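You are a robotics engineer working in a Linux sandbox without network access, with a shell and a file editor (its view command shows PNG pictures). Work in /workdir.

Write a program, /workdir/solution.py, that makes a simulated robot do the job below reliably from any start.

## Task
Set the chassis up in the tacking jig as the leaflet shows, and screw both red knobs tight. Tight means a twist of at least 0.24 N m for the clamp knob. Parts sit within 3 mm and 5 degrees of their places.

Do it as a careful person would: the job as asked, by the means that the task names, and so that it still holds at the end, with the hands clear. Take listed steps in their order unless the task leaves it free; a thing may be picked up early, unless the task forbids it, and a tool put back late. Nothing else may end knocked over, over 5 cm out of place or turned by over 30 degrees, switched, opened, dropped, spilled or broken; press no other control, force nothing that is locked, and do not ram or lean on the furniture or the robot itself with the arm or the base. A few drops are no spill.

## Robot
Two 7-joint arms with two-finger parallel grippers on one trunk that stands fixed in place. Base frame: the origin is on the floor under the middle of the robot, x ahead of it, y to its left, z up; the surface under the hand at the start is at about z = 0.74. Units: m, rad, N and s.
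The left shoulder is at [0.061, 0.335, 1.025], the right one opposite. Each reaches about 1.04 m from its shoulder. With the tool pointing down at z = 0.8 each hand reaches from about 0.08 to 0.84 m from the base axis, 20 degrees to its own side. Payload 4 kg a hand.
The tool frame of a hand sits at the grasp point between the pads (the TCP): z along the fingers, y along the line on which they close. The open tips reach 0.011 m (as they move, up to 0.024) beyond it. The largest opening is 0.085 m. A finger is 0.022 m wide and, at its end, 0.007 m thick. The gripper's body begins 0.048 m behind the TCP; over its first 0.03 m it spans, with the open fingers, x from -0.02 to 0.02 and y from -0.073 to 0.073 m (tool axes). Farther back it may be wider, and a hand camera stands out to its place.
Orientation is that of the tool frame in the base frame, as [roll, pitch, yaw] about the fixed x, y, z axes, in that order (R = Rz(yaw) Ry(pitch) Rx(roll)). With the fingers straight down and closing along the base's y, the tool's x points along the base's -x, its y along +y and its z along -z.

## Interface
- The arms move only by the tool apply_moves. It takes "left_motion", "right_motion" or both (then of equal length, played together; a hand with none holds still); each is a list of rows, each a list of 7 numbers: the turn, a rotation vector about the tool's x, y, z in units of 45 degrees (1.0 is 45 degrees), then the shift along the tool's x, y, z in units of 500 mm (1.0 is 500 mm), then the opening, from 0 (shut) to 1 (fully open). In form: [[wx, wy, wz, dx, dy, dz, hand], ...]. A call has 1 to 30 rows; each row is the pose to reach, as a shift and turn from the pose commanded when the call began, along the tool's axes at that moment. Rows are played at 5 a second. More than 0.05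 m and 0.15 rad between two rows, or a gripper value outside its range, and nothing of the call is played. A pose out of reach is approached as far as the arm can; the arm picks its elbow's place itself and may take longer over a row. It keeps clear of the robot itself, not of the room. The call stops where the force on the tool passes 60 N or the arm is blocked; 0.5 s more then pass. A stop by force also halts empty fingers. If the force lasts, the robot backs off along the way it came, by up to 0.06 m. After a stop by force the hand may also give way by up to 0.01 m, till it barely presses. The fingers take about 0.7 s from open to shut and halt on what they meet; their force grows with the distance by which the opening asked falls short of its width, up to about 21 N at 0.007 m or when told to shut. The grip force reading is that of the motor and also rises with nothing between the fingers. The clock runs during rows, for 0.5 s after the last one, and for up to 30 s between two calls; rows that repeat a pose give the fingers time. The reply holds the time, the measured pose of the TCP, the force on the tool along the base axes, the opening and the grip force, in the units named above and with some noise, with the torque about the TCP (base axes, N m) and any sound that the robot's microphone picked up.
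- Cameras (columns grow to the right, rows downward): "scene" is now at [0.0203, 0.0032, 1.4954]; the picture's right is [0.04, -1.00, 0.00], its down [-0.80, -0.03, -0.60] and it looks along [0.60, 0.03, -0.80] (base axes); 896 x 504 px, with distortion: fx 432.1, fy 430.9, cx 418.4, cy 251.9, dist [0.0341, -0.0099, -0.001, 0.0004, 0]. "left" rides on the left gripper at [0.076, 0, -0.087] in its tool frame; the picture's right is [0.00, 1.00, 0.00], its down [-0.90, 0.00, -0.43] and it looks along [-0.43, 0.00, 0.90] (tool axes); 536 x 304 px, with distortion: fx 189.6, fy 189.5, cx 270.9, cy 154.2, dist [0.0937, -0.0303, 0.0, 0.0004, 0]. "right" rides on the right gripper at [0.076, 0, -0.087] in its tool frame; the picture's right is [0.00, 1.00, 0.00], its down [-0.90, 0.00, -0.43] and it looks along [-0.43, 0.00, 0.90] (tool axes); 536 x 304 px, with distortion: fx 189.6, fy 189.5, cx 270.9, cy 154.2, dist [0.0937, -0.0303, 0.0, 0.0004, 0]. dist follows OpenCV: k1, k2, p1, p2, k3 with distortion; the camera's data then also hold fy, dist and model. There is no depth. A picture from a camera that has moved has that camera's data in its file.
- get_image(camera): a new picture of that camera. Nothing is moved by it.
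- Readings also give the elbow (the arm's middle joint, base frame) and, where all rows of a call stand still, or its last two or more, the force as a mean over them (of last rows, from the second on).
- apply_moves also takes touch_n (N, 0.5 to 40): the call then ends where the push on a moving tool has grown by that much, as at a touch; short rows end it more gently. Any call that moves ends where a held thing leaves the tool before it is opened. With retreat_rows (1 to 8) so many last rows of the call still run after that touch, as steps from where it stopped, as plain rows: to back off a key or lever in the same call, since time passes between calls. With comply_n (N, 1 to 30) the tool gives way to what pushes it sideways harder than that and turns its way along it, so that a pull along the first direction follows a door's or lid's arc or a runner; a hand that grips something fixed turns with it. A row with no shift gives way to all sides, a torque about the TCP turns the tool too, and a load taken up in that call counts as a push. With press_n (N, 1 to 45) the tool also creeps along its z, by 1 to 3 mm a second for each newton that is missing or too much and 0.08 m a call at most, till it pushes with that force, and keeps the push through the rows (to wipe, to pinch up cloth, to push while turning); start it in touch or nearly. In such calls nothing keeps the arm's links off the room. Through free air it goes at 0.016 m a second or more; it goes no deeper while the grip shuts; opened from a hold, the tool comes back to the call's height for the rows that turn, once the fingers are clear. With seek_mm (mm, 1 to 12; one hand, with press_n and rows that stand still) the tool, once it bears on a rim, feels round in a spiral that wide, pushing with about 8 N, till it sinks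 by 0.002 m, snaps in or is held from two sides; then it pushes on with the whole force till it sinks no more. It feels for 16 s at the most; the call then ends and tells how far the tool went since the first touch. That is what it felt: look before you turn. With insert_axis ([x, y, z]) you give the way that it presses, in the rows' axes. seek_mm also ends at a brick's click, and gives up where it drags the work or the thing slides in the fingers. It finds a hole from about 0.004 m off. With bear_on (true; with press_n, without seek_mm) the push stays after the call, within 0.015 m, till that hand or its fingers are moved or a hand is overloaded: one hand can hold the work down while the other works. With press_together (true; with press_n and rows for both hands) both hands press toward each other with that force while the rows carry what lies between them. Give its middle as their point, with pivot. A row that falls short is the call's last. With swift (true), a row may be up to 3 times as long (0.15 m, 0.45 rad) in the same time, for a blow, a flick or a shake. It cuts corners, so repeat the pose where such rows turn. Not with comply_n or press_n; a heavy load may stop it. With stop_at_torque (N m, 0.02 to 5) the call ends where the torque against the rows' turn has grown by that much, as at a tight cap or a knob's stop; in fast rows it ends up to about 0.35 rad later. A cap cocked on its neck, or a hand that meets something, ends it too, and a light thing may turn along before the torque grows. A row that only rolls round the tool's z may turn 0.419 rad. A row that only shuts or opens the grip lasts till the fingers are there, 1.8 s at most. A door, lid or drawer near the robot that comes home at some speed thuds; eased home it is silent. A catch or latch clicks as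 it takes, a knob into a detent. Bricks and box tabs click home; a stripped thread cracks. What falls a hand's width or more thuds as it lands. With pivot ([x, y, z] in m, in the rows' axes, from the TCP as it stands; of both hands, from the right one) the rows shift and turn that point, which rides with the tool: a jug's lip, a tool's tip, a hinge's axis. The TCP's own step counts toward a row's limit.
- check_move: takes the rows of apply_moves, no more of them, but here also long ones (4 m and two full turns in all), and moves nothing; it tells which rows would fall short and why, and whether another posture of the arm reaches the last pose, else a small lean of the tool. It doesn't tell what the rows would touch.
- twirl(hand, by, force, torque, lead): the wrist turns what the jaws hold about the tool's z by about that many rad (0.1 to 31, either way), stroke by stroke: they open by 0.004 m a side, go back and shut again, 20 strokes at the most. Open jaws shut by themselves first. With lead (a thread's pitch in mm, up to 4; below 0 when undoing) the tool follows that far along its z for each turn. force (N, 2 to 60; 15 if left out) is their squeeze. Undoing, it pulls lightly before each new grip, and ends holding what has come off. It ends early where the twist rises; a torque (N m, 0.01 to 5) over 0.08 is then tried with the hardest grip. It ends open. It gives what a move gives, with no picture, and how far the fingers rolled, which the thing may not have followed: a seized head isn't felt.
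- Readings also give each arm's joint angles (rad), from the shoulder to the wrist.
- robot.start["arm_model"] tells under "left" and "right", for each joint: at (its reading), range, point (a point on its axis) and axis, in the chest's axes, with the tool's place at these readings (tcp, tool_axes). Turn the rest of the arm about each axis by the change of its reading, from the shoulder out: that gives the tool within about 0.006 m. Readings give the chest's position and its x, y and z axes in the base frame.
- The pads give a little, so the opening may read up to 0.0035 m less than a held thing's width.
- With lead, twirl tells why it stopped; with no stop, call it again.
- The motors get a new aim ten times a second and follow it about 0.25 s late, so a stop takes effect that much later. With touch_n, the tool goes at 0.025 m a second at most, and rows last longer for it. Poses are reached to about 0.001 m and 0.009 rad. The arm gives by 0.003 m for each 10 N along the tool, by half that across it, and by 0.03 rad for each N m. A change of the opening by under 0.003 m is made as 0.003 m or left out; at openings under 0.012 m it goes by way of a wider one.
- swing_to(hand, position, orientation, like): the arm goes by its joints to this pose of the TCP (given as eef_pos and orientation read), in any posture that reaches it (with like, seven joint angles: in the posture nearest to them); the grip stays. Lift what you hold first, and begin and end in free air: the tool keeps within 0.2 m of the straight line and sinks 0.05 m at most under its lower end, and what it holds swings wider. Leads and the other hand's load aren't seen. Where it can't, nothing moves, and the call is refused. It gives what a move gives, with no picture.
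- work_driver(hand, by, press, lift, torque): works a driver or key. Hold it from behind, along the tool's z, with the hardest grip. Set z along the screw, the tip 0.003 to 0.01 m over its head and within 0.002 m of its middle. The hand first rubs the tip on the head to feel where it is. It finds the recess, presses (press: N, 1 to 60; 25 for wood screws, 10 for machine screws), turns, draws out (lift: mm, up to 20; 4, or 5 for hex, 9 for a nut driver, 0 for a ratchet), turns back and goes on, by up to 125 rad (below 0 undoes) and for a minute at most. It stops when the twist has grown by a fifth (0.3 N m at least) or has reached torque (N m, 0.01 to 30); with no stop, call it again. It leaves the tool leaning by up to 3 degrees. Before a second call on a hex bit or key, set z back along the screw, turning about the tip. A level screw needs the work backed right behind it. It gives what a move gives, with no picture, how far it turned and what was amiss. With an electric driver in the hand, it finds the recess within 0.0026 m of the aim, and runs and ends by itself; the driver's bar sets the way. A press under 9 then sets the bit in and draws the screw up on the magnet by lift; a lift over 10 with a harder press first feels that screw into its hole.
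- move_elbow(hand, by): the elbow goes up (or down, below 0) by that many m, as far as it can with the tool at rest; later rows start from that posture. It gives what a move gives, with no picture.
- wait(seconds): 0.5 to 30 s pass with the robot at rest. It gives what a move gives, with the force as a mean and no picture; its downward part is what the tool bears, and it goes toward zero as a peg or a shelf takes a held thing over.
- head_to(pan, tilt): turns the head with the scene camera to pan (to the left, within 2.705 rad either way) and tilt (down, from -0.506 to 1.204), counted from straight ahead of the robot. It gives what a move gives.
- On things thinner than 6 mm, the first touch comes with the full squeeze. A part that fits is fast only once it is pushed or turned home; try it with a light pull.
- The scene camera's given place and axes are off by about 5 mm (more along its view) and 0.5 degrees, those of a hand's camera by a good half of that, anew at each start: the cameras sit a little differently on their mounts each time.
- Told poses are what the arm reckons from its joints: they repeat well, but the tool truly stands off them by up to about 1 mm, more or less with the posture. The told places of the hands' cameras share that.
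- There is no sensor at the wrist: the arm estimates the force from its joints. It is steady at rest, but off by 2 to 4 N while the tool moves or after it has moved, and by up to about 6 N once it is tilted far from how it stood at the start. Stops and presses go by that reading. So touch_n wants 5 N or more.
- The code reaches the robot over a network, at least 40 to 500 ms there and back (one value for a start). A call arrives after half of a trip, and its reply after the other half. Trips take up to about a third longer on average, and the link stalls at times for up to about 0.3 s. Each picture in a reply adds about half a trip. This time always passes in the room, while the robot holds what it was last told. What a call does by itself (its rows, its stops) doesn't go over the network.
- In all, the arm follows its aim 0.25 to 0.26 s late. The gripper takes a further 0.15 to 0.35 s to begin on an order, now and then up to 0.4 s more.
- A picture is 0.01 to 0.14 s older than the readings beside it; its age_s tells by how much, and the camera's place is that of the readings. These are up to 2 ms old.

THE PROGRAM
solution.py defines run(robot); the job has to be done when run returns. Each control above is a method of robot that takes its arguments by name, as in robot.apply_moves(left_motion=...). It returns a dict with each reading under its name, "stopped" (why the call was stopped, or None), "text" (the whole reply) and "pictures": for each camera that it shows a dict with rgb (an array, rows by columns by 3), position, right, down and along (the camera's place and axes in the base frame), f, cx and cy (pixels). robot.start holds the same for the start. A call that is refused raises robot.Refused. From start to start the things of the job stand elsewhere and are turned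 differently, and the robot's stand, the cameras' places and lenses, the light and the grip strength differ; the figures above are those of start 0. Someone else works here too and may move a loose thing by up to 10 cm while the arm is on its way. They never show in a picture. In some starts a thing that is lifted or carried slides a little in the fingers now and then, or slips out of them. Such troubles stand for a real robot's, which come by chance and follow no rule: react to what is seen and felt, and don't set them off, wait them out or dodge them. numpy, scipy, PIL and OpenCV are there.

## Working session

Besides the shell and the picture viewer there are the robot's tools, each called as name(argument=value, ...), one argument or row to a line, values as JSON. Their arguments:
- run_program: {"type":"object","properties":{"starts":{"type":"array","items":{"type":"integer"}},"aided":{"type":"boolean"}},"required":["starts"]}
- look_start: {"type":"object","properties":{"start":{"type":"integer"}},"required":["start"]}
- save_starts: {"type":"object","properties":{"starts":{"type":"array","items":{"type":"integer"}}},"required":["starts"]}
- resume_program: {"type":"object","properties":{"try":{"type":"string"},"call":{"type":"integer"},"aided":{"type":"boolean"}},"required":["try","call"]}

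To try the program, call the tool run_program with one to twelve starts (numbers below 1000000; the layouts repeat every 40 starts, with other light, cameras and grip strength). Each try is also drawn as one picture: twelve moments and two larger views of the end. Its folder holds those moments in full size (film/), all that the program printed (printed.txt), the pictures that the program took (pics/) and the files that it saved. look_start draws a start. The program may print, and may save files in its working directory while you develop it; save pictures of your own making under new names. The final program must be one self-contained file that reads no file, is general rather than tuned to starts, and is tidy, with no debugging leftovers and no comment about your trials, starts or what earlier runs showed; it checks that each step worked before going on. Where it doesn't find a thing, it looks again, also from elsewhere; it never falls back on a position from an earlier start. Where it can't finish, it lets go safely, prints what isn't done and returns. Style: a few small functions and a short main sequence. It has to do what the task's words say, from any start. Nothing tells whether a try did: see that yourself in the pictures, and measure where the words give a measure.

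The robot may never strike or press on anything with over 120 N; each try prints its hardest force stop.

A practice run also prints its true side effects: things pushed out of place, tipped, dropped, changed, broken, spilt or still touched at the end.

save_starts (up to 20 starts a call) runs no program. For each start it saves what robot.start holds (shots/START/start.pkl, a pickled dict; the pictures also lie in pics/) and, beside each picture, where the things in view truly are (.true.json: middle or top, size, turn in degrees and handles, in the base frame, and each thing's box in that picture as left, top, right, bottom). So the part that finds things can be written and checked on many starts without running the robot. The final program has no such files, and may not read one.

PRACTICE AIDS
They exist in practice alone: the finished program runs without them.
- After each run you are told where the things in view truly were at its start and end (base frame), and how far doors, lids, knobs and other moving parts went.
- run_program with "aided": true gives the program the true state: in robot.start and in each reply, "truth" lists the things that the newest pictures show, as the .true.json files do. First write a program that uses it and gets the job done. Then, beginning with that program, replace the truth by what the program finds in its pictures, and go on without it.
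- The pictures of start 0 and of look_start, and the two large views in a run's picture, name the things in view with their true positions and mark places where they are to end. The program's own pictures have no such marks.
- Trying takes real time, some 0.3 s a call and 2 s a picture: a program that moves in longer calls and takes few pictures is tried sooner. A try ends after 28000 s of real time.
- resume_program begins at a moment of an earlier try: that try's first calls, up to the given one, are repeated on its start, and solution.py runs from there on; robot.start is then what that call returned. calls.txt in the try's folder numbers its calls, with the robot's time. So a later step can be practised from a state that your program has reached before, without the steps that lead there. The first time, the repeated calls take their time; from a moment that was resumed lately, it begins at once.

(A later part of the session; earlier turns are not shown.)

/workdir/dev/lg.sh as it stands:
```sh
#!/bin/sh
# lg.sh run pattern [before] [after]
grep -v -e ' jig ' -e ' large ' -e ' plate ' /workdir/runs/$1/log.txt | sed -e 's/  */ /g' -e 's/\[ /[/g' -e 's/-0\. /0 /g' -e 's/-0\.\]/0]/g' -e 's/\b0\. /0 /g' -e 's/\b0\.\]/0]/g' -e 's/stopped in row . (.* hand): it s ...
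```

run_program(
  starts=[0,2,5,7,9,22],
  aided=true,
)

```text
start 0: the program ran to its end; ended at 1770 s after 650 calls; force stops 0; side effects: none; picture: runs/018_start0/film.png
truly, at the start (base frame, m): chassis channel middle [0.443, 0.077, 0.76], turned -54.0 degrees; spine plate middle [0.707, 0.312, 0.767], turned -115.0 degrees; vented end wall middle [0.655, 0.399, 0.767], turned -25.0 degrees; arched divider middle [0.623, 0.33, 0.767], turned -25.0 degrees; arched divider middle [0.607, 0.295, 0.767], turned -25.0 degrees; vented end wall middle [0.639, 0.365, 0.767], turned -25.0 degrees; copper backing bar middle [0.479, -0.293, 0.746], turned 93.0 degrees; locating pin middle [0.603, -0.289, 0.762], turned 177.0 degrees; weld boss middle [0.587, 0.103, 0.768], turned -177.0 degrees; heel post middle [0.561, -0.276, 0.775], turned 84.0 degrees; clamp strap middle [0.514, -0.208, 0.745], turned -122.0 degrees; thick washer middle [0.664, -0.264, 0.768], turned -96.0 degrees; copper backing bar middle [0.909, -0.309, 0.746], turned -176.0 degrees; locating pin middle [0.527, -0.386, 0.762], turned -28.0 degrees; weld boss middle [0.587, 0.034, 0.768], turned -148.0 degrees; heel post middle [0.787, -0.031, 0.775], turned -7.0 degrees
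truly, at the end (base frame, m): chassis channel middle [0.619, 0.05, 0.788], turned -90.0 degrees; spine plate middle [0.62, 0.049, 0.789], turned 90.0 degrees; vented end wall middle [0.619, -0.022, 0.789], turned 0.0 degrees; arched divider middle [0.62, 0.025, 0.789], turned 0.0 degrees; arched divider middle [0.62, 0.073, 0.789], turned 0.0 degrees; vented end wall middle [0.62, 0.122, 0.789], turned 0.0 degrees; copper backing bar middle [0.62, 0.122, 0.762], turned 90.0 degrees; weld boss middle [0.643, 0.002, 0.778], turned 107.0 degrees; heel post middle [0.62, -0.084, 0.783], turned 174.0 degrees; clamp strap middle [0.621, 0.154, 0.813], turned 90.0 degrees; thick washer middle [0.62, 0.154, 0.82], turned -59.0 degrees; copper backing bar middle [0.62, -0.022, 0.762], turned 90.0 degrees; locating pin middle [0.644, 0.002, 0.77], turned 56.0 degrees; weld boss middle [0.596, 0.098, 0.778], turned -102.0 degrees; heel post middle [0.62, 0.184, 0.783], turned -37.0 degrees; clamp strap middle [0.62, -0.055, 0.813], turned -90.0 degrees
Looking again: the knob is no longer where it was
The chassis is set up and both knobs are tight.
placed 20 jig [620.94  50.82]

start 2: the program ran to its end; ended at 1465 s after 661 calls; force stops 0; side effects: none; picture: runs/018_start2/film.png
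truly, at the start (base frame, m): chassis channel middle [0.442, 0.14, 0.76], turned 168.0 degrees; spine plate middle [0.748, 0.335, 0.767], turned -74.0 degrees; vented end wall middle [0.651, 0.366, 0.767], turned 16.0 degrees; arched divider middle [0.673, 0.293, 0.767], turned 16.0 degrees; arched divider middle [0.683, 0.257, 0.767], turned 16.0 degrees; vented end wall middle [0.662, 0.33, 0.767], turned 16.0 degrees; copper backing bar middle [0.791, 0.003, 0.746], turned -29.0 degrees; locating pin middle [0.538, -0.15, 0.762], turned 46.0 degrees; weld boss middle [0.561, -0.303, 0.748], turned 153.0 degrees; heel post middle [0.812, -0.083, 0.775], turned 98.0 degrees; clamp strap middle [0.627, -0.273, 0.745], turned -66.0 degrees; thick washer middle [0.749, -0.326, 0.768], turned -90.0 degrees; copper backing bar middle [0.483, -0.007, 0.746], turned 32.0 degrees; locating pin middle [0.811, -0.443, 0.762], turned 155.0 degrees; weld boss middle [0.681, -0.245, 0.748], turned -156.0 degrees; heel post middle [0.823, -0.158, 0.775], turned -88.0 degrees
truly, at the end (base frame, m): chassis channel middle [0.671, 0.0, 0.788], turned 90.0 degrees; spine plate middle [0.729, 0.329, 0.759], turned -73.0 degrees; vented end wall middle [0.671, -0.073, 0.789], turned 0.0 degrees; arched divider middle [0.671, -0.025, 0.789], turned 0.0 degrees; arched divider middle [0.671, 0.024, 0.789], turned 0.0 degrees; vented end wall middle [0.671, 0.072, 0.789], turned 0.0 degrees; copper backing bar middle [0.67, -0.072, 0.762], turned -90.0 degrees; weld boss middle [0.694, -0.049, 0.778], turned 167.0 degrees; heel post middle [0.812, -0.083, 0.775], turned 98.0 degrees; clamp strap middle [0.627, -0.273, 0.745], turned -66.0 degrees; thick washer middle [0.749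, -0.326, 0.768], turned -90.0 degrees; copper backing bar middle [0.67, 0.072, 0.762], turned 90.0 degrees; heel post middle [0.823, -0.158, 0.775], turned -88.0 degrees; clamp strap middle [0.638, -0.416, 0.745], turned 160.0 degrees; thick washer middle [0.749, -0.378, 0.768], turned -90.0 degrees; clamp knob middle [0.483, -0.195, 0.75], turned -119.0 degrees
Looking again: the bar slipped out of the fingers
Looking again: the spine slipped out of the fingers
Looking again: no spine was found
Looking again: no spine was found
Looking again: no spine was found
Looking again: no spine was found
Not in place: spine, post, post, strap, strap, washer, washer, knob, knob
placed 11 jig [670.11  -0.47]

start 5: the program ran to its end; ended at 2594 s after 861 calls; force stops 0; side effects: none; picture: runs/018_start5/film.png
truly, at the start (base frame, m): chassis channel middle [0.416, 0.31, 0.76], turned 85.0 degrees; spine plate middle [0.73, 0.354, 0.767], turned -103.0 degrees; vented end wall middle [0.661, 0.429, 0.767], turned -13.0 degrees; arched divider middle [0.644, 0.355, 0.767], turned -13.0 degrees; arched divider middle [0.635, 0.318, 0.767], turned -13.0 degrees; vented end wall middle [0.653, 0.392, 0.767], turned -13.0 degrees; copper backing bar middle [0.856, -0.301, 0.746], turned -169.0 degrees; locating pin middle [0.634, -0.158, 0.748], turned 30.0 degrees; weld boss middle [0.827, -0.312, 0.748], turned -77.0 degrees; heel post middle [0.767, 0.089, 0.775], turned -161.0 degrees; clamp strap middle [0.586, -0.31, 0.745], turned -64.0 degrees; thick washer middle [0.701, -0.265, 0.768], turned -87.0 degrees; copper backing bar middle [0.535, -0.17, 0.746], turned 132.0 degrees; locating pin middle [0.917, -0.183, 0.762], turned -78.0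 degrees; weld boss middle [0.724, -0.383, 0.748], turned 41.0 degrees; heel post middle [0.618, -0.166, 0.775], turned -62.0 degrees
truly, at the end (base frame, m): chassis channel middle [0.62, 0.05, 0.788], turned 90.0 degrees; spine plate middle [0.62, 0.05, 0.789], turned 90.0 degrees; vented end wall middle [0.62, -0.022, 0.789], turned 0.0 degrees; arched divider middle [0.62, 0.026, 0.789], turned 0.0 degrees; arched divider middle [0.62, 0.074, 0.789], turned 0.0 degrees; vented end wall middle [0.62, 0.122, 0.789], turned 0.0 degrees; copper backing bar middle [0.62, -0.022, 0.762], turned -90.0 degrees; locating pin middle [0.596, 0.098, 0.77], turned 85.0 degrees; weld boss middle [0.596, 0.098, 0.778], turned 74.0 degrees; heel post middle [0.62, 0.184, 0.783], turned 154.0 degrees; clamp strap middle [0.62, -0.055, 0.813], turned -89.0 degrees; copper backing bar middle [0.62, 0.122, 0.762], turned 90.0 degrees; locating pin middle [0.644, 0.002, 0.77], turned -107.0 degrees; weld boss middle [0.644, 0.002, 0.778], turned 57.0 degrees; heel post middle [0.62, -0.084, 0.783], turned -92.0 degrees; clamp strap middle [0.621, 0.155, 0.813], turned 90.0 degrees
Looking again: a part is out of reach or has too little room around it
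Looking again: the fingers did not get hold of the strap
The chassis is set up and both knobs are tight.
placed 20 jig [619.96  50.57]

start 7: the program ran to its end; ended at 2044 s after 702 calls; force stops 0; side effects: none; picture: runs/018_start7/film.png
truly, at the start (base frame, m): chassis channel middle [0.393, 0.097, 0.76], turned -154.0 degrees; spine plate middle [0.74, 0.284, 0.767], turned -68.0 degrees; vented end wall middle [0.641, 0.305, 0.767], turned 22.0 degrees; arched divider middle [0.669, 0.234, 0.767], turned 22.0 degrees; arched divider middle [0.684, 0.199, 0.767], turned 22.0 degrees; vented end wall middle [0.655, 0.269, 0.767], turned 22.0 degrees; copper backing bar middle [0.941, -0.352, 0.746], turned -141.0 degrees; locating pin middle [0.866, -0.308, 0.762], turned -53.0 degrees; weld boss middle [0.41, -0.328, 0.748], turned -176.0 degrees; heel post middle [0.78, -0.177, 0.775], turned 147.0 degrees; clamp strap middle [0.434, -0.24, 0.745], turned -157.0 degrees; thick washer middle [0.641, -0.393, 0.768], turned -70.0 degrees; copper backing bar middle [0.767, -0.057, 0.746], turned 166.0 degrees; locating pin middle [0.693, -0.555, 0.762], turned -112.0 degrees; weld boss middle [0.49, -0.259, 0.748], turned 22.0 degrees; heel post middle [0.802, -0.346, 0.775], turned -32.0 degrees
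truly, at the end (base frame, m): chassis channel middle [0.62, -0.05, 0.788], turned -90.0 degrees; spine plate middle [0.62, -0.05, 0.789], turned -90.0 degrees; vented end wall middle [0.62, -0.122, 0.789], turned 0.0 degrees; arched divider middle [0.62, -0.074, 0.789], turned 0.0 degrees; arched divider middle [0.62, -0.026, 0.789], turned 0.0 degrees; vented end wall middle [0.621, 0.022, 0.789], turned 0.0 degrees; copper backing bar middle [0.62, -0.122, 0.762], turned -90.0 degrees; locating pin middle [0.596, -0.002, 0.77], turned 7.0 degrees; heel post middle [0.62, 0.084, 0.783], turned 126.0 degrees; clamp strap middle [0.62, 0.055, 0.813], turned 90.0 degrees; copper backing bar middle [0.62, 0.022, 0.762], turned 90.0 degrees; weld boss middle [0.596, -0.002, 0.778], turned -90.0 degrees; heel post middle [0.62, -0.184, 0.783], turned 28.0 degrees; clamp strap middle [0.62, -0.155, 0.813], turned -90.0 degrees; clamp knob middle [0.62, 0.054, 0.832], turned 45.0 degrees; clamp knob middle [0.62, -0.154, 0.832], turned -106.0 degrees
Looking again: a part is out of reach or has too little room around it
Looking again: the post did not go into its seat
The chassis is set up and both knobs are tight.
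placed 20 jig [620.23 -49.12]

start 9: the program ran to its end; ended at 2820 s after 1065 calls; force stops 0; side effects: none; picture: runs/018_start9/film.png
truly, at the start (base frame, m): chassis channel middle [0.373, 0.108, 0.76], turned 47.0 degrees; spine plate middle [0.734, 0.406, 0.767], turned -123.0 degrees; vented end wall middle [0.695, 0.499, 0.767], turned -33.0 degrees; arched divider middle [0.654, 0.436, 0.767], turned -33.0 degrees; arched divider middle [0.633, 0.404, 0.767], turned -33.0 degrees; vented end wall middle [0.674, 0.468, 0.767], turned -33.0 degrees; copper backing bar middle [0.425, -0.028, 0.746], turned -103.0 degrees; locating pin middle [0.492, 0.114, 0.748], turned 90.0 degrees; weld boss middle [0.543, -0.328, 0.748], turned 2.0 degrees; heel post middle [0.782, 0.156, 0.775], turned 1.0 degrees; clamp strap middle [0.424, -0.105, 0.745], turned 32.0 degrees; thick washer middle [0.692, -0.237, 0.768], turned -86.0 degrees; copper backing bar middle [0.6, -0.258, 0.746], turned 16.0 degrees; locating pin middle [0.311, -0.158, 0.762], turned 77.0 degrees; weld boss middle [0.651, 0.147, 0.768], turned 26.0 degrees; heel post middle [0.729, -0.09, 0.775], turned 73.0 degrees
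truly, at the end (base frame, m): chassis channel middle [0.621, 0.1, 0.788], turned 90.0 degrees; spine plate middle [0.621, 0.1, 0.789], turned 90.0 degrees; vented end wall middle [0.622, 0.028, 0.789], turned 0.0 degrees; arched divider middle [0.621, 0.076, 0.789], turned 0.0 degrees; arched divider middle [0.621, 0.124, 0.789], turned 0.0 degrees; vented end wall middle [0.62, 0.172, 0.789], turned 0.0 degrees; copper backing bar middle [0.62, 0.172, 0.762], turned -90.0 degrees; locating pin middle [0.596, 0.148, 0.77], turned 86.0 degrees; heel post middle [0.62, 0.234, 0.783], turned -92.0 degrees; clamp strap middle [0.621, 0.205, 0.813], turned 90.0 degrees; copper backing bar middle [0.62, 0.028, 0.762], turned 90.0 degrees; weld boss middle [0.596, 0.148, 0.778], turned 59.0 degrees; heel post middle [0.62, -0.034, 0.783], turned 133.0 degrees; clamp strap middle [0.62, -0.004, 0.813], turned -90.0 degrees; clamp knob middle [0.62, 0.204, 0.832], turned -130.0 degrees; clamp knob middle [0.62, -0.004, 0.832], turned 33.0 degrees
Looking again: the pin is no longer where it was
Looking again: the left arm did not get through: out of reach
Looking again: the boss did not go into its seat
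Looking again: the post did not go into its seat
Looking again: no post was found
The chassis is set up and both knobs are tight.
placed 20 jig [620.66  99.11]

start 22: the program ran to its end; ended at 2545 s after 988 calls; force stops 0; side effects: none; picture: runs/018_start22/film.png
truly, at the start (base frame, m): chassis channel middle [0.494, 0.316, 0.76], turned 178.0 degrees; spine plate middle [0.826, 0.45, 0.767], turned -89.0 degrees; vented end wall middle [0.741, 0.506, 0.767], turned 1.0 degrees; arched divider middle [0.743, 0.43, 0.767], turned 1.0 degrees; arched divider middle [0.743, 0.392, 0.767], turned 1.0 degrees; vented end wall middle [0.742, 0.468, 0.767], turned 1.0 degrees; copper backing bar middle [0.529, 0.18, 0.746], turned 143.0 degrees; locating pin middle [0.792, 0.296, 0.762], turned 153.0 degrees; weld boss middle [0.604, -0.252, 0.748], turned -128.0 degrees; heel post middle [0.774, -0.344, 0.775], turned -36.0 degrees; clamp strap middle [0.535, -0.206, 0.745], turned 119.0 degrees; thick washer middle [0.773, -0.213, 0.768], turned -78.0 degrees; copper backing bar middle [0.679, -0.426, 0.746], turned 94.0 degrees; locating pin middle [0.516, 0.076, 0.762], turned 39.0 degrees; weld boss middle [0.744, -0.003, 0.768], turned 138.0 degrees; heel post middle [0.812, 0.059, 0.775], turned 131.0 degrees
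truly, at the end (base frame, m): chassis channel middle [0.719, 0.1, 0.788], turned 90.0 degrees; spine plate middle [0.719, 0.101, 0.789], turned 90.0 degrees; vented end wall middle [0.719, 0.028, 0.789], turned 0.0 degrees; arched divider middle [0.719, 0.077, 0.789], turned 0.0 degrees; arched divider middle [0.719, 0.125, 0.789], turned 0.0 degrees; vented end wall middle [0.72, 0.173, 0.789], turned 0.0 degrees; copper backing bar middle [0.72, 0.172, 0.762], turned 90.0 degrees; heel post middle [0.72, -0.034, 0.783], turned 24.0 degrees; clamp strap middle [0.72, -0.006, 0.813], turned -90.0 degrees; copper backing bar middle [0.72, 0.027, 0.762], turned 90.0 degrees; heel post middle [0.72, 0.234, 0.783], turned 86.0 degrees; clamp strap middle [0.721, 0.205, 0.813], turned 90.0 degrees; thick washer middle [0.72, -0.004, 0.82], turned -47.0 degrees; clamp knob middle [0.72, -0.004, 0.835], turned 120.0 degrees; clamp knob middle [0.72, 0.204, 0.832], turned -78.0 degrees; sheet holder middle [0.727, 0.444, 0.749], turned -88.0 degrees
Looking again: the strap slipped out of the fingers
Looking again: a part is out of reach or has too little room around it
Looking again: the knob does not get tight
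Looking again: no knob was found
Looking again: the knob slipped out of the fingers
Looking again: no knob was found
Looking again: the knob slipped out of the fingers
Not in place: knob
placed 19 jig [720.51  99.31]
```

```bash
cd /workdir/dev; ls ../runs/018_start0; for s in 0 2 5 7 9 22; do echo "== $s"; ./lg.sh 018_start$s 'PRESS|UNSEATED|TROUBLE|END|CRASH'; done
```

```text
calls.txt
film
film.png
log.txt
looks.pkl
pics
printed.txt
solution.py
== 0
[34] PRESS bar [-0.27 -0.57] TRUE [-0.9 -0.8 10.9] t0
--
[40] PRESS bar [-0.24 -0.34] TRUE [-0.9 -0.8 10.9] t0
--
[74] PRESS wall [0.18 0.08] TRUE [1.1 -1.8 43.9] t0
--
[80] PRESS wall [-0.28 0.12] TRUE [1.1 -0.8 44.9] t0
--
[84] PRESS divider [0.03 0.03] TRUE [-0.9 -1.8 43.9] t0
--
[88] PRESS divider [0.14 -0.06] TRUE [0.1 -0.8 44.9] t1
--
[92] PRESS spine [-0.15 -0.25] TRUE [-1.9 -0.8 44.9] t0
--
[130] TROUBLE the knob is no longer where it was 1000.3 1113.2
--
[162] END 1847 cpu 173
== 2
[32] PRESS bar [0.66 0.51] TRUE [-0.1 -0.5 9.6] t0
--
[34] TROUBLE the bar slipped out of the fingers 283.9 197.3
--
[54] PRESS bar [-0.19 0.23] TRUE [-0.1 -0.5 9.6] t2
--
[88] PRESS wall [0.44 0.42] TRUE [0.9 -0.5 44.6] t0
--
[92] PRESS wall [-1.02 0.36] TRUE [-0.1 0.5 43.6] t0
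--
[96] PRESS divider [-0.01 -0.23] TRUE [0.9 0.5 44.6] t0
--
[100] PRESS divider [-0.2 0.2] TRUE [0.9 -0.5 45.6] t0
--
[102] TROUBLE the spine slipped out of the fingers 864.7 649.0
--
[134] TROUBLE no spine was found 982.2 1007.8
--
[166] TROUBLE no spine was found 1131.8 1157.2
--
[198] TROUBLE no spine was found 1282.1 1306.7
--
[230] TROUBLE no spine was found 1430.8 1456.3
[230] END 1569 cpu 396
== 5
[58] PRESS bar [-0.85 -1.24] TRUE [0.6 -2.6 9.3] t4
[58] TROUBLE a part is out of reach or has too little room around it 342.1 429.4
--
[126] PRESS bar [-0.68 -0.88] TRUE [-0.5 -0.6 10.3] t0
--
[170] PRESS wall [-0.44 -0.54] TRUE [0.6 -1.6 44.3] t0
--
[174] PRESS wall [-0.57 -0.37] TRUE [-0.5 -1.6 43.3] t0
--
[178] PRESS divider [-0.5 -0.6] TRUE [1.2 -0.6 44.3] t0
--
[182] PRESS divider [-0.53 -0.63] TRUE [0.9 -1.6 44.3] t0
--
[186] PRESS spine [-0.75 -0.65] TRUE [0 -1.6 44.3] t0
--
[206] TROUBLE the fingers did not get hold of the strap 1759.9 1783.0
--
[260] END 2376 cpu 361
== 7
[40] PRESS bar [-0.25 -0.56] TRUE [-1.4 -0.9 9.7] t0
[40] TROUBLE a part is out of reach or has too little room around it 103.8 287.0
--
[72] PRESS bar [0.25 0.35] TRUE [-0.1 -0.9 10.7] t0
--
[108] PRESS wall [0.48 0.38] TRUE [-0.4 -1.9 43.7] t0
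--
[112] PRESS wall [-0.99 -0.09] TRUE [-0.1 -0.9 44.7] t0
--
[116] PRESS divider [0.49 0.09] TRUE [-0.3 -0.9 43.7] t0
--
[120] PRESS divider [0.29 0.38] TRUE [-0.2 0.1 44.7] t0
--
[124] PRESS spine [-0.08 0.12] TRUE [-1.2 -0.9 43.7] t0
--
[130] TROUBLE the post did not go into its seat 1066.0 1187.9
--
[194] END 2117 cpu 322
== 9
[66] PRESS bar [-0.12 -0.12] TRUE [-0.7 0.9 10.4] t0
--
[70] PRESS bar [-0.66 -0.36] TRUE [-0.6 0.9 10.4] t0
--
[76] TROUBLE the pin is no longer where it was 557.0 492.8
--
[124] TROUBLE the left arm did not get through: out of reach 905.4 824.6
--
[166] TROUBLE the boss did not go into its seat 1267.8 1157.7
--
[204] PRESS wall [-0.23 -0.23] TRUE [-0.7 1.9 44.4] t0
--
[208] PRESS wall [-0.15 -0.15] TRUE [0.4 1.9 44.4] t0
--
[212] PRESS divider [-0.3 -0.3] TRUE [-0.7 0.9 43.4] t0
--
[216] PRESS divider [-0.35 -0.25] TRUE [0.4 0.9 43.4] t0
--
[220] PRESS spine [-0.29 -0.19] TRUE [0.3 0.9 44.4] t0
--
[226] TROUBLE the post did not go into its seat 1873.6 1461.1
--
[268] TROUBLE no post was found 2075.7 2040.2
--
[326] END 2734 cpu 484
== 22
[32] PRESS bar [-0.86 -0.83] TRUE [0.3 0.7 7.4] t5
--
[36] PRESS bar [-1.07 -0.66] TRUE [-0.3 -0.3 11.4] t0
--
[72] PRESS wall [-0.38 -1.32] TRUE [0.3 0.7 44.4] t0
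--
[78] PRESS wall [12.73 2.07] TRUE [0.7 0.7 49.4] t6
[78] PRESS wall [12.73 1.57] TRUE [0.7 0.7 49.4] t6
[78] UNSEATED wall
--
[88] PRESS wall [-1.22 -0.49] TRUE [-4.3 0.7 44.4] t1
--
[92] PRESS divider [-0.59 -1.37] TRUE [-0.6 0.7 44.4] t0
--
[96] PRESS divider [-1.09 -0.53] TRUE [-1.5 -0.3 44.4] t0
--
[100] PRESS spine [-0.73 -0.64] TRUE [-0.5 -1.3 44.4] t0
--
[114] TROUBLE the strap slipped out of the fingers 1199.3 1173.7
--
[132] TROUBLE a part is out of reach or has too little room around it 1226.8 1313.4
--
[182] TROUBLE the knob does not get tight 1845.2 2002.0
--
[216] TROUBLE no knob was found 2115.0 2140.4
--
[236] TROUBLE the knob slipped out of the fingers 2270.7 2238.5
--
[272] TROUBLE no knob was found 2429.8 2422.8
--
[292] TROUBLE the knob slipped out of the fingers 2456.9 2538.2
[292] END 2559 cpu 341
```

View /workdir/runs/018_start22/film.png

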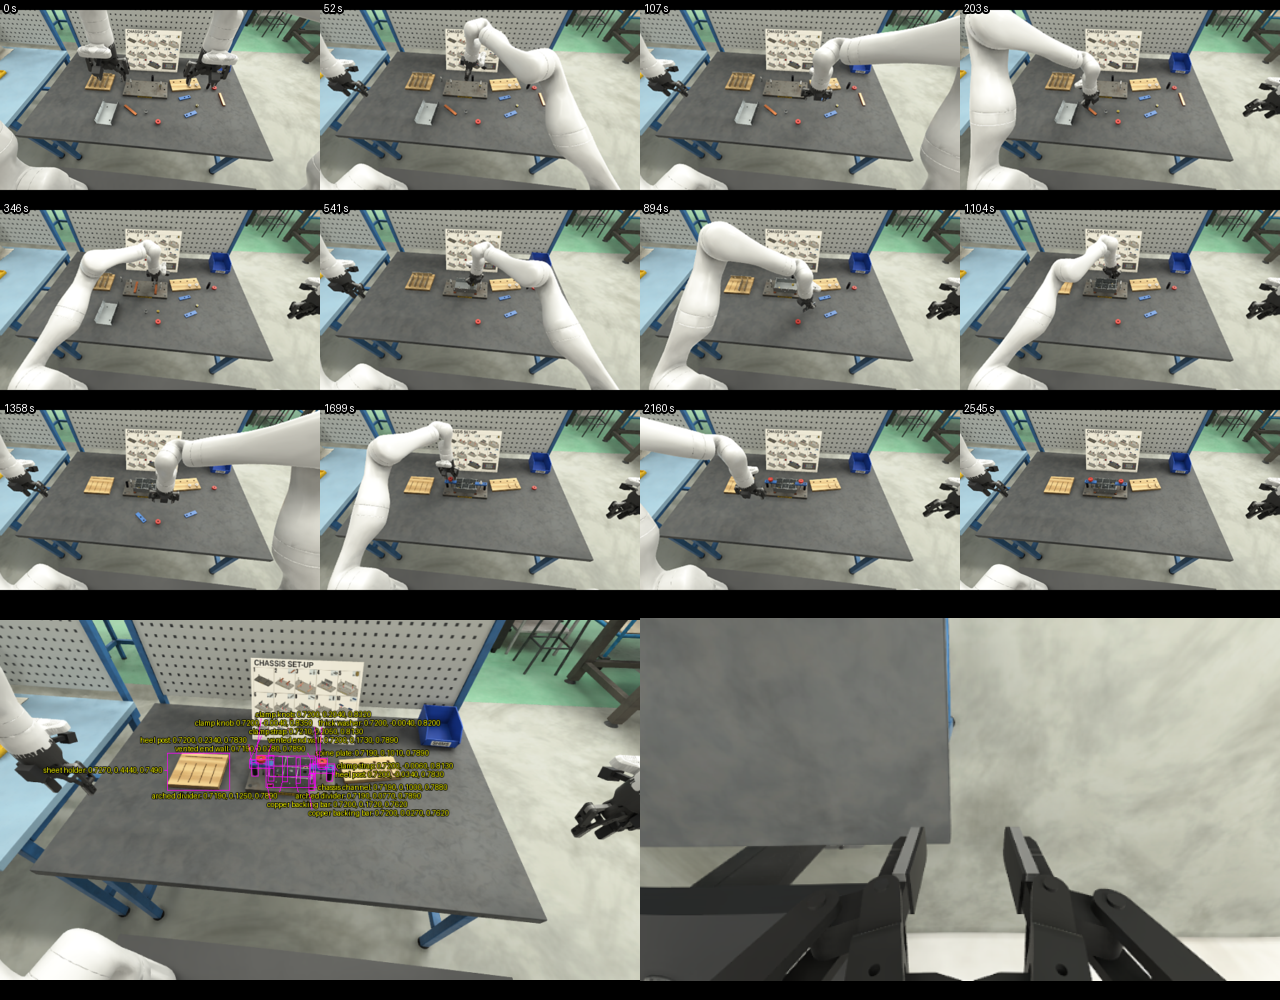

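```bash
cd /workdir/dev; W=420 ./lg.sh 018_start22 'twirl' 7 2 | head -120
```

```text
[174] PLAN knob left 0.03 lean [0 0] head -45 [0 0 6.5] swing 0 from [0.46 0 0.75] to [0.72 0.2 0.82] seat 1610.9
[174] down [0.33 0.23 -0.6 ] None
[174] gap 0.0316 [0.3 0.8 -0.7]
[175] hold 0.85 [-0.46 -0.15 0 ][0 0 0] 0.0316 
[176] hold 0.82 [-0.06 0.04 0 ][0 0 0] 0.0316 
[176] lower [-0.03 0.42 -2.56] [0.32 0.21 -0.05] [-1.3 0.6 0.1] False
[176] seek [-0.29 0.46 -10.97] [0.7 0.5 1.6] SANK
[176] twirl [719.97 203.88 856.39] 2.847 0.0473 None fingers rolled: 15.533 / strokes: 6
[176] twirl [719.67 203.98 855.19] 2.869 0.0473 None fingers rolled: 12.566 / strokes: 5
[176] twirl [719.57 203.98 853.49] -0.12 0.0473 the twist at the wrist rose to the torque asked for fingers rolled: 9.931 / strokes: 6 / stopped: the twist at the wrist rose to the torque asked for
[178] SEAT knob 0.87 [-0.81 -0.1 0.02][0.1 0 0 ] | 0.87 [-1. -0.05 -0.25][0.5 1.2 0 ] 
[178] swing left [-0.61 0.49 0.08 1.54 -0.05 1.12 0.7 ]
--
[180] down [-0.18 0.1 -0.25] None
[180] gap 0.0316 [-1.3 0.5 1.2]
[180] redrive right [-1.86 -0.55 0.77] [0.42 1.1 -0.13 0.49 0.1 1.41 0.04]
[181] hold 0.69 [-0.15 -0.09 0 ][0 0 0] 0.0316 
[182] hold 0.73 [0.05 0.03 0 ][0 0 0] 0.0316 
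[182] lower [0.06 0.13 -2.57] [-0.13 0 0.11] [-1.3 -0.3 -1.1] False
[182] seek [-0.04 0.79 -10.57] [-2.3 0.3 0.4] SANK
[182] twirl [717.79 -5.17 862.59] -2.789 0.0473 None fingers rolled: 15.533 / strokes: 6
[182] twirl [708.59 -7.17 871.19] -0.387 0.0 the grip shut on nothing fingers rolled: 4.712 / strokes: 3 / stopped: the grip shut on nothing
[182] twirl [708.59 -7.17 871.19] -0.387 0.0 the jaws are shut, and hold nothing fingers rolled: 0.0 / strokes: 0 / stopped: the jaws are shut, and hold nothing
[182] twirl [708.59 -7.17 871.19] -0.387 0.0 the jaws are shut, and hold nothing fingers rolled: 0.0 / strokes: 0 / stopped: the jaws are shut, and hold nothing
[182] twirl [708.59 -7.17 871.19] -0.387 0.0 the jaws are shut, and hold nothing fingers rolled: 0.0 / strokes: 0 / stopped: the jaws are shut, and hold nothing
[182] TROUBLE the knob does not get tight 1845.2 2002.0
[198] small knob 0.25 [0.74 0.02 0.78] 101;
```

```bash
cd /workdir/dev; for s in 0 2 5 7 9; do echo == $s; W=330 ./lg.sh 018_start$s 'twirl'; done
```

```text
== 0
[152] twirl [620.62 154.79 855.57] 2.826 0.0471 None fingers rolled: 15.882 / strokes: 6
[152] twirl [620.82 155.09 852.77] 2.84 0.0471 None fingers rolled: 12.566 / strokes: 5
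[152] twirl [620.62 154.99 849.87] 2.588 0.0471 it turns too hard, or the strokes slip, at about 0.29 N m fingers rolled: 8.727 / strokes: 5 / stopped: it turns too hard, or the strokes slip, at about 0.29 N m
[152] twirl [620.52 154.79 849.67] 0.171 0.046 the twist at the wrist rose to the torque asked for fingers rolled: 0.192 / strokes: 2 / stopped: the twist at the wrist rose to the torque asked for
--
[160] twirl [620.41 -52.89 854.47] 2.864 0.0471 None fingers rolled: 15.708 / strokes: 6
[160] twirl [620.51 -53.29 851.57] 2.71 0.0471 None fingers rolled: 12.392 / strokes: 5
[160] twirl [620.61 -53.09 848.87] 0.36 0.0471 the twist at the wrist rose to the torque asked for fingers rolled: 9.652 / strokes: 6 / stopped: the twist at the wrist rose to the torque asked for
== 2
== 5
[252] twirl [621.03 154.19 856.8 ] 2.969 0.0467 None fingers rolled: 16.057 / strokes: 6
[252] twirl [620.33 154.89 854.8 ] 2.848 0.0459 None fingers rolled: 12.392 / strokes: 5
[252] twirl [620.23 154.59 853.5 ] 0.52 0.0467 the twist at the wrist rose to the torque asked for fingers rolled: 9.652 / strokes: 6 / stopped: the twist at the wrist rose to the torque asked for
--
[258] twirl [619.58 -53.11 856.62] -2.819 0.0475 None fingers rolled: 15.708 / strokes: 6
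[258] twirl [619.78 -53.11 855.12] -2.789 0.0475 None fingers rolled: 12.566 / strokes: 5
[258] twirl [619.08 -53.11 852.72] -0.438 0.0473 the twist at the wrist rose to the torque asked for fingers rolled: 9.652 / strokes: 6 / stopped: the twist at the wrist rose to the torque asked for
== 7
[186] twirl [619.55 54.97 857.72] 2.831 0.0471 None fingers rolled: 15.708 / strokes: 6
[186] twirl [619.65 55.37 856.42] 2.862 0.0471 None fingers rolled: 12.566 / strokes: 5
[186] twirl [619.55 55.17 855.42] 0.529 0.0471 the twist at the wrist rose to the torque asked for fingers rolled: 9.652 / strokes: 6 / stopped: the twist at the wrist rose to the torque asked for
--
[192] twirl [619.71 -152.32 856.04] -2.894 0.0467 None fingers rolled: 15.708 / strokes: 6
[192] twirl [619.41 -152.72 854.04] -2.866 0.0467 None fingers rolled: 12.566 / strokes: 5
[192] twirl [620.21 -152.32 852.24] 0.138 0.0467 the twist at the wrist rose to the torque asked for fingers rolled: 10.105 / strokes: 6 / stopped: the twist at the wrist rose to the torque asked for
== 9
[318] twirl [620.35 203.16 856.33] 2.889 0.0468 None fingers rolled: 15.882 / strokes: 6
[318] twirl [620.15 202.86 854.53] 2.908 0.0468 None fingers rolled: 12.566 / strokes: 5
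[318] twirl [620.05 203.06 852.93] 0.642 0.046 the twist at the wrist rose to the torque asked for fingers rolled: 9.634 / strokes: 6 / stopped: the twist at the wrist rose to the torque asked for
--
[324] twirl [619.66 -5.15 855.69] -2.775 0.0468 None fingers rolled: 15.533 / strokes: 6
[324] twirl [620.36 -4.25 854.29] -2.763 0.046 None fingers rolled: 12.566 / strokes: 5
[324] twirl [620.26 -3.75 852.49] 0.216 0.0468 the twist at the wrist rose to the torque asked for fingers rolled: 10.105 / strokes: 6 / stopped: the twist at the wrist rose to the torque asked for
```

```bash
cd /workdir/dev; W=260 ./lg.sh 018_start7 'TROUBLE the post' 16 0; echo; W=260 ./lg.sh 018_start9 'TROUBLE the (post|boss|left|pin)' 16 0
```

```text
[126] gap 0.0179 [0.6 0.8 0.1]
[127] hold 0.48 [0.01 0.66 0 ][0 0 0] 0.0175 TRUE [-0.7 -2.4 -12.9] t0
[128] hold 0.52 [0.04 0.07 0 ][0 0 0] 0.0175 TRUE [-0.6 -1.7 -12.8] t0
[128] lower [0.61 0.44 14.68] [0.06 0.12 0.27] [1.3 1.2 0.2] True
[128] seek [0.78 0.38 14.28] [1.7 4.4 3.4] None
[128] seek [0.89 -0.08 14.18] [-2.8 4.1 6.1] None
[128] redrive right [0.3 -1.5 -6.52] [0.45 1.14 -0.44 0.74 0.3 1.24 0.86]
[128] redrive right [2.39 -2.5 1.4 ] [0.46 1.1 -0.44 0.73 0.3 1.28 0.84]
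[129] hold 0.48 [0.06 0.19 0 ][0 0 0] 0.0175 TRUE [-0.6 -1.7 -12.1] t2
[130] hold 0.5 [-0.17 0.05 0 ][0 0 0] 0.0175 TRUE [-0.4 -1.2 -12.5] t2
[130] lower [0.89 0.52 13.92] [0.17 -0.16 0.18] [-1.2 -1.7 -1.5] True
[130] seek [0.78 0.05 13.53] [4.5 4.2 2. ] None
[130] seek [1.19 -0.05 13.02] [-0.4 1.8 3.7] None
[130] redrive right [-0.4 -0.8 -6.18] [0.45 1.12 -0.42 0.78 0.28 1.2 0.86]
[130] redrive right [0.76 -2.87 0.37] [0.74 0.64 -0.16 1.78 0.2 0.61 -0.23]
[130] lower [0.37 0.18 11.97] [0.05 0.29 -0.08] [0.9 -0.4 -2.5] True
[130] TROUBLE the post did not go into its seat 1066.0 1187.9

[70] draw 0.4894 [3.9 0.1 -1.7] True
[70] lower [0.21 0.19 0.65] [-0.12 -0.27 -0.08] [1.2 0.2 2.2] False
[70] seek [-0.01 -0.24 0.71] [2.9 1.4 0 ] SANK
[70] redrive right [0.8 -0.2 -6.96] [0.35 1.34 -1. 0.51 0.96 1.51 0.79]
[70] PRESS bar [-0.66 -0.36] TRUE [-0.6 0.9 10.4] t0
[72] again pin 0.57 [-0.11 0.09 0.12] tilt 90 2 TRUE [-0.2 1.3 -0.1] t90
[72] PLAN pin left 0.04 lean [0 0] head 0 [0 -4. 16.5] swing 0 from [0.49 0.11 0.75] to [0.52 -0.05 0.75] stop 502.0
[72] down [-0.06 0.21 0.58] None
[72] gap 0.0156 [0 -0.5 -0.3]
[72] lower [0.51 -0.07 0.02] [0 -0.11 0.13] [-2.3 1.4 3.7] False
[74] again pin 0.52 [1.6 0.01 -0.04] tilt 90 2 TRUE [-0.6 1. 0 ] t90
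[74] PLAN pin left 5.77 lean [45. -45.] head 19 [0 4. 9.5] swing 15 from [0.5 -0.05 0.75] to [0.42 -0.01 0.74] stop 531.1
[74] down [0.13 -0.1 -0.03] None
[74] gap 0.0172 [-0.8 0.8 0.6]
[74] lower [0.14 -0.01 -0.16] [0.42 0.34 -0.21] [-1.5 1.3 4.7] False
[76] again pin 0.19 [4.37 9.91 0.06] tilt 0 2 TRUE [13.6 13.1 -14.1] t90
[76] TROUBLE the pin is no longer where it was 557.0 492.8
--
[120] down [-0.64 0.59 -0.03] None
[120] gap 0.0156 [2.5 1.1 0.2]
[120] lower [0.06 0.08 2.23] [-0.07 0.13 0.08] [1.4 0.5 -1. ] True
[122] again pin 0.58 [-1.99 -2.38 0.12] tilt 90 2 TRUE [1. 1.4 -0.1] t90
[122] PLAN pin left 3.47 lean [45. -45.] head -136 [0 4. 9.5] swing 0 from [0.49 -0.04 0.75] to [0.42 -0.01 0.74] stop 835.8
[122] down [-0.1 -0.14 -0.69] None
[122] gap 0.0156 [-0.5 -0.7 1.3]
[122] lower [0.7 -0.27 -0.34] [-0.45 -0.42 -0.07] [-1.4 1. 4.3] False
[122] redrive left [5.41 2.33 -0.24] [0.83 0.54 -0.07 1.81 -3.05 -0.73 -3.07]
[124] again pin 0.68 [0.19 -0.63 -0.22] tilt 0 2 TRUE [-0.2 0.6 0.2] t0
[124] PLAN pin left 0.35 lean [0 0] head -45 [0 0 14.5] swing 0 from [0.42 -0.01 0.76] to [0.6 0.15 0.75] seat 882.0
[124] down [0.31 -0.04 0.08] None
[124] gap 0.016 [-0.4 0.1 0.7]
[124] redrive left [-62.42 -55.65 35.89] [-0.08 1.5 -1.92 1.44 -1.59 -1.93 3.06]
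[124] drive left [535.1 92.63 864.41] [596.72 146.88 828.83] [-0.07 1.53 -1.97 1.44 -1.56 -1.97 3.06] None left hand out of reach, approached as far as the arm can: row 1 (row 1: joint 7 at its end (1 is at the shoulder); short by 0.007 m and 0.035 rad) / left
[124] lower [0.02 -0.46 -0.22] [-0.07 -0.17 -0.07] [-1. 0.8 1.8] True
[124] TROUBLE the left arm did not get through: out of reach 905.4 824.6
--
[162] PLAN boss left 0.11 lean [0 0] head -30 [0 0 1.5] swing 0 from [0.47 0.03 0.75] to [0.6 0.15 0.77] seat 1167.5
[162] down [-0.34 -0.34 -0.29] None
[162] gap 0.0156 [0.2 -1.4 -0.2]
[163] hold 0.31 [0.11 -0.91 0 ][0 0 0] 0.0156 TRUE [0.2 0.9 -8.2] t3
[164] hold 0.28 [0.19 0.54 0 ][0 0 0] 0.0156 TRUE [-0.7 2.4 -8.4] t4
[164] lower [0.14 0.16 5.67] [-0.04 0.07 0.28] [-1.4 0.8 0.9] True
[164] seek [-1.25 0.86 4.99] [0.9 -3.5 7.3] None
[164] seek [-1.52 0.26 4.88] [4.3 -2. 8.4] None
[164] redrive left [-3. 1.3 -7.52] [0.11 0.85 -0.4 1.4 0.38 0.96 -0.9 ]
[165] hold 0.32 [-0.08 -0.6 0 ][0 0 0] 0.0156 TRUE [0.6 0.8 -8.4] t2
[166] hold 0.28 [0.02 0.27 0 ][0 0 0] 0.0156 TRUE [0.1 1.6 -8.5] t2
[166] lower [-0.09 -0.15 5.24] [-0.19 -0.08 0.02] [-0.2 0.6 1.4] True
[166] seek [-1.43 -0.5 5.56] [-0.1 1.3 0.1] SANK
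[166] seek [0.19 1.01 5.35] [-4. -5. 9.5] None
[166] redrive left [-0.2 2.6 -7.65] [0.12 0.85 -0.36 1.37 0.32 0.96 -0.81]
[166] lower [0.32 0.39 8.17] [0.26 -0.15 -0.24] [-1.5 -0.1 1.9] True
[166] TROUBLE the boss did not go into its seat 1267.8 1157.7
--
[224] hold 0.26 [0.01 0.42 0 ][0 0 0] 0.0176 TRUE [-0.2 1.5 -18.8] t0
[224] redrive left [0.23 -0.22 5.44] [-0.24 0.88 -0.64 1.44 0.49 0.9 0.56]
[224] lower [1.22 0.37 20.03] [0.19 -0.1 -0.15] [0.3 0.4 1.1] True
[224] seek [1.75 -0.97 18.84] [1.7 1.3 4.1] None
[224] seek [-0.05 -0.99 17.34] [2.8 0.6 5.5] None
[224] redrive left [-1. 1.2 -4.36] [-0.22 0.86 -0.59 1.46 0.45 0.87 0.58]
[224] redrive left [-1.87 -0.99 -0.42] [-0.22 0.84 -0.61 1.42 0.42 0.95 0.62]
[225] hold 0.31 [0.09 -0.32 0 ][0 0 0] 0.0176 TRUE [0.1 0.8 -16.1] t1
[226] hold 0.27 [-0.05 -0.4 0 ][0 0 0] 0.0176 TRUE [-0.2 0.7 -16.4] t1
[226] redrive left [0.33 -0.33 2.3 ] [-0.21 0.86 -0.59 1.45 0.44 0.88 0.6 ]
[226] lower [0.98 -0.24 17.29] [0.29 -0.16 -0.31] [-1. 0.2 0 ] True
[226] seek [0.73 -1.36 16.01] [1.8 2.2 5. ] None
[226] seek [-0.29 -1.2 14.54] [4. -0.2 5.5] None
[226] redrive left [-1. 1.5 -7.06] [-0.2 0.84 -0.55 1.48 0.42 0.84 0.61]
[226] redrive left [-3.81 -1.24 4.72] [0.46 0.64 -0.49 1.85 0.43 0.62 -0.14]
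[226] lower [1.16 -0.84 13.94] [-0.2 -0.46 0.11] [0.1 0.6 -1. ] True
[226] TROUBLE the post did not go into its seat 1873.6 1461.1
```

```bash
cd /workdir/dev; cat lk.py dbg.py; grep ' jig ' ../runs/018_start7/log.txt | sed -n 20,30p
```

```text
from h import *
def looks(run):
    L,K,jig=pickle.load(open(glob.glob(f'/workdir/runs/{run}/looks.pkl')[0],'rb'))
    V=[]
    for l in L:
        t=l['told']; v=View(dict(right=t[:3,0],down=t[:3,1],along=t[:3,2],position=t[:3,3],f=l['focal'][0],fy=l['focal'][1],cx=l['centre'][0],cy=l['centre'][1],dist=l['dist'],rgb=l['rgb']),l['mount'],l['tool'],l['gap']); v.info=l; V.append(v)
    return V,K,jig
def things_of(v):
    o=[]
    for k,T,p in v.info['things']:
        t=Thing(k,T); t.placed=p; o.append(t)
    return o
def crop(v,P,size=420,margin=14,dots=True):
    u=v.project(P); c=(u.min(0)+u.max(0))/2; h=max((u.max(0)-u.min(0)).max()/2+margin,20); s=size/(2*h)
    M=np.array([[s,0,size/2-s*c[0]],[0,s,size/2-s*c[1]]]); im=cv2.warpAffine(v.rgb.astype(np.uint8),M,(size,size),flags=cv2.INTER_CUBIC)
    if dots:
        for p in u@M[:,:2].T+M[:,2]: cv2.circle(im,(int(p[0]*16),int(p[1]*16)),14,(255,0,255),-1,cv2.LINE_AA,4)
    return im
def grid(ims,n,path):
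    h=max(i.shape[0] for i in ims); w=max(i.shape[1] for i in ims); rows=(len(ims)+n-1)//n
    o=np.zeros((rows*h,n*w,3),np.uint8)
    for k,i in enumerate(ims): o[k//n*h:k//n*h+i.shape[0],k%n*w:k%n*w+i.shape[1]]=i
    cv2.imwrite(path,o[...,::-1])
def label(im,t):
    im=np.ascontiguousarray(im); cv2.putText(im,t,(4,16),0,0.5,(0,0,0),3); cv2.putText(im,t,(4,16),0,0.5,(255,255,0),1); return im
def cell_at(run,i):
    V,K,jig=looks(run); s=int(run.split('start')[1])
    cell=Cell(FakeRobot(0,s%40) if False else FakeRobot(s%40)); cell.jig=jig; cell.things=things_of(V[i-1]); return cell,V
if __name__=='__main__':
    # lk.py run kept|raw idx...   (indices as in the log, 1-based)
    V,K,jig=looks(sys.argv[1]); ids=[int(a) for a in sys.argv[3:]]; ims=[]
    if sys.argv[2]=='raw':
        ims=[label(cv2.resize(V[i-1].rgb.astype(np.uint8),None,fx=1.4,fy=1.4,interpolation=cv2.INTER_CUBIC),str(i)) for i in ids]; grid(ims,2,'/workdir/v/a.png')
    else:
        for i,kind,T,tag in K:
            if i+1 in ids: ims.append(label(crop(V[i],apply(T,visible_edges(kind,T,V[i])[:,:3]),380),f'{i+1} {kind} {tag}'))
        grid(ims,4,'/workdir/v/a.png')
from lk import *
def why(cell,part,target,opening=None):
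    others=cell.besides(part); kind=part.kind; width=GRIPS[kind][0]*MM; poses,costs=grips(kind); opening=opening or max(width+.006,.012)
    for arm in cell.arms:
        ok=[]
        for T in (part.T,target):
            room=Room(others,Thing(kind,T)); tools=T@symmetries(kind)@poses[:,None]
            st=reach_costs(arm,tools,room,width,45*DEG,0.025); f=np.isfinite(st); r=np.zeros_like(f)
            idx=np.argwhere(f); tl=tools[f]
            r[f]=np.concatenate([np.isfinite(room.cost(tl[k:k+200],width,opening)) for k in range(0,len(tl),200)]) if len(tl) else []
            ok.append((f.any(1),r.any(1)))
        both=ok[0][1]&ok[1][1]
        print(arm.side,len(poses),'reach',ok[0][0].sum(),ok[1][0].sum(),'room',ok[0][1].sum(),ok[1][1].sum(),'both',both.sum(), 'rank',(costs<costs[both].min()).sum() if both.any() else None)
def cell_of(a):
    if 'start' in a: return cell_at(a,27)[0]
    cell=Cell(FakeRobot(int(a))); cell.things=[Thing(k,T) for k,T in pickle.load(open(f'/tmp/things{a}.pkl','rb'))]; cell.jig=cell.things[0].T; return cell
def upto(cell,kind):
    for k,goal,e in open_seats(cell):
        if k==kind: return goal
        p=cell.loose(k)[0]; p.T=goal; p.placed=True
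def plot(cell,path='/workdir/v/a.png'):
    h=height_map(cell.things); im=cv2.applyColorMap(np.clip((h-TABLE)*2500+40*(h>TABLE+.001),0,255).astype(np.uint8),cv2.COLORMAP_TURBO)[::-1,::-1]
    return np.ascontiguousarray(im[...,::-1])
[116] jig [-0.05 -0.73  0.37] 0.1099 bias [0.18 0.91 0.29]
[119] jig [-0.11 -0.74  0.55] 0.0967 bias [0.04 0.81 0.18]
[120] jig [ 0.02 -0.7   0.64] 0.0884 bias [0.1  0.88 0.28]
[123] jig [-0.32 -0.01  0.17] -0.0057 bias [0.28 0.83 0.55]
[124] jig [-0.31 -0.01  0.24] -0.0159 bias [0.4  0.94 0.32]
[127] jig [-0.44  0.89 -0.18] 0.0173 bias [-0.18  0.4  -0.06]
[128] jig [-0.53  0.92 -0.08] 0.0211 bias [-0.11  0.46  0.02]
[129] jig [-0.55  0.8  -0.18] -0.0252 bias [ 0.19  0.14 -0.15]
[130] jig [-0.5   0.76 -0.12] -0.0532 bias [ 0.08  0.28 -0.07]
[149] jig [-0.39 -0.37  0.12] 0.0032 bias [0.26 0.77 0.22]
[150] jig [-0.55 -0.45 -0.09] 0.0759 bias [0.31 0.57 0.06]
```

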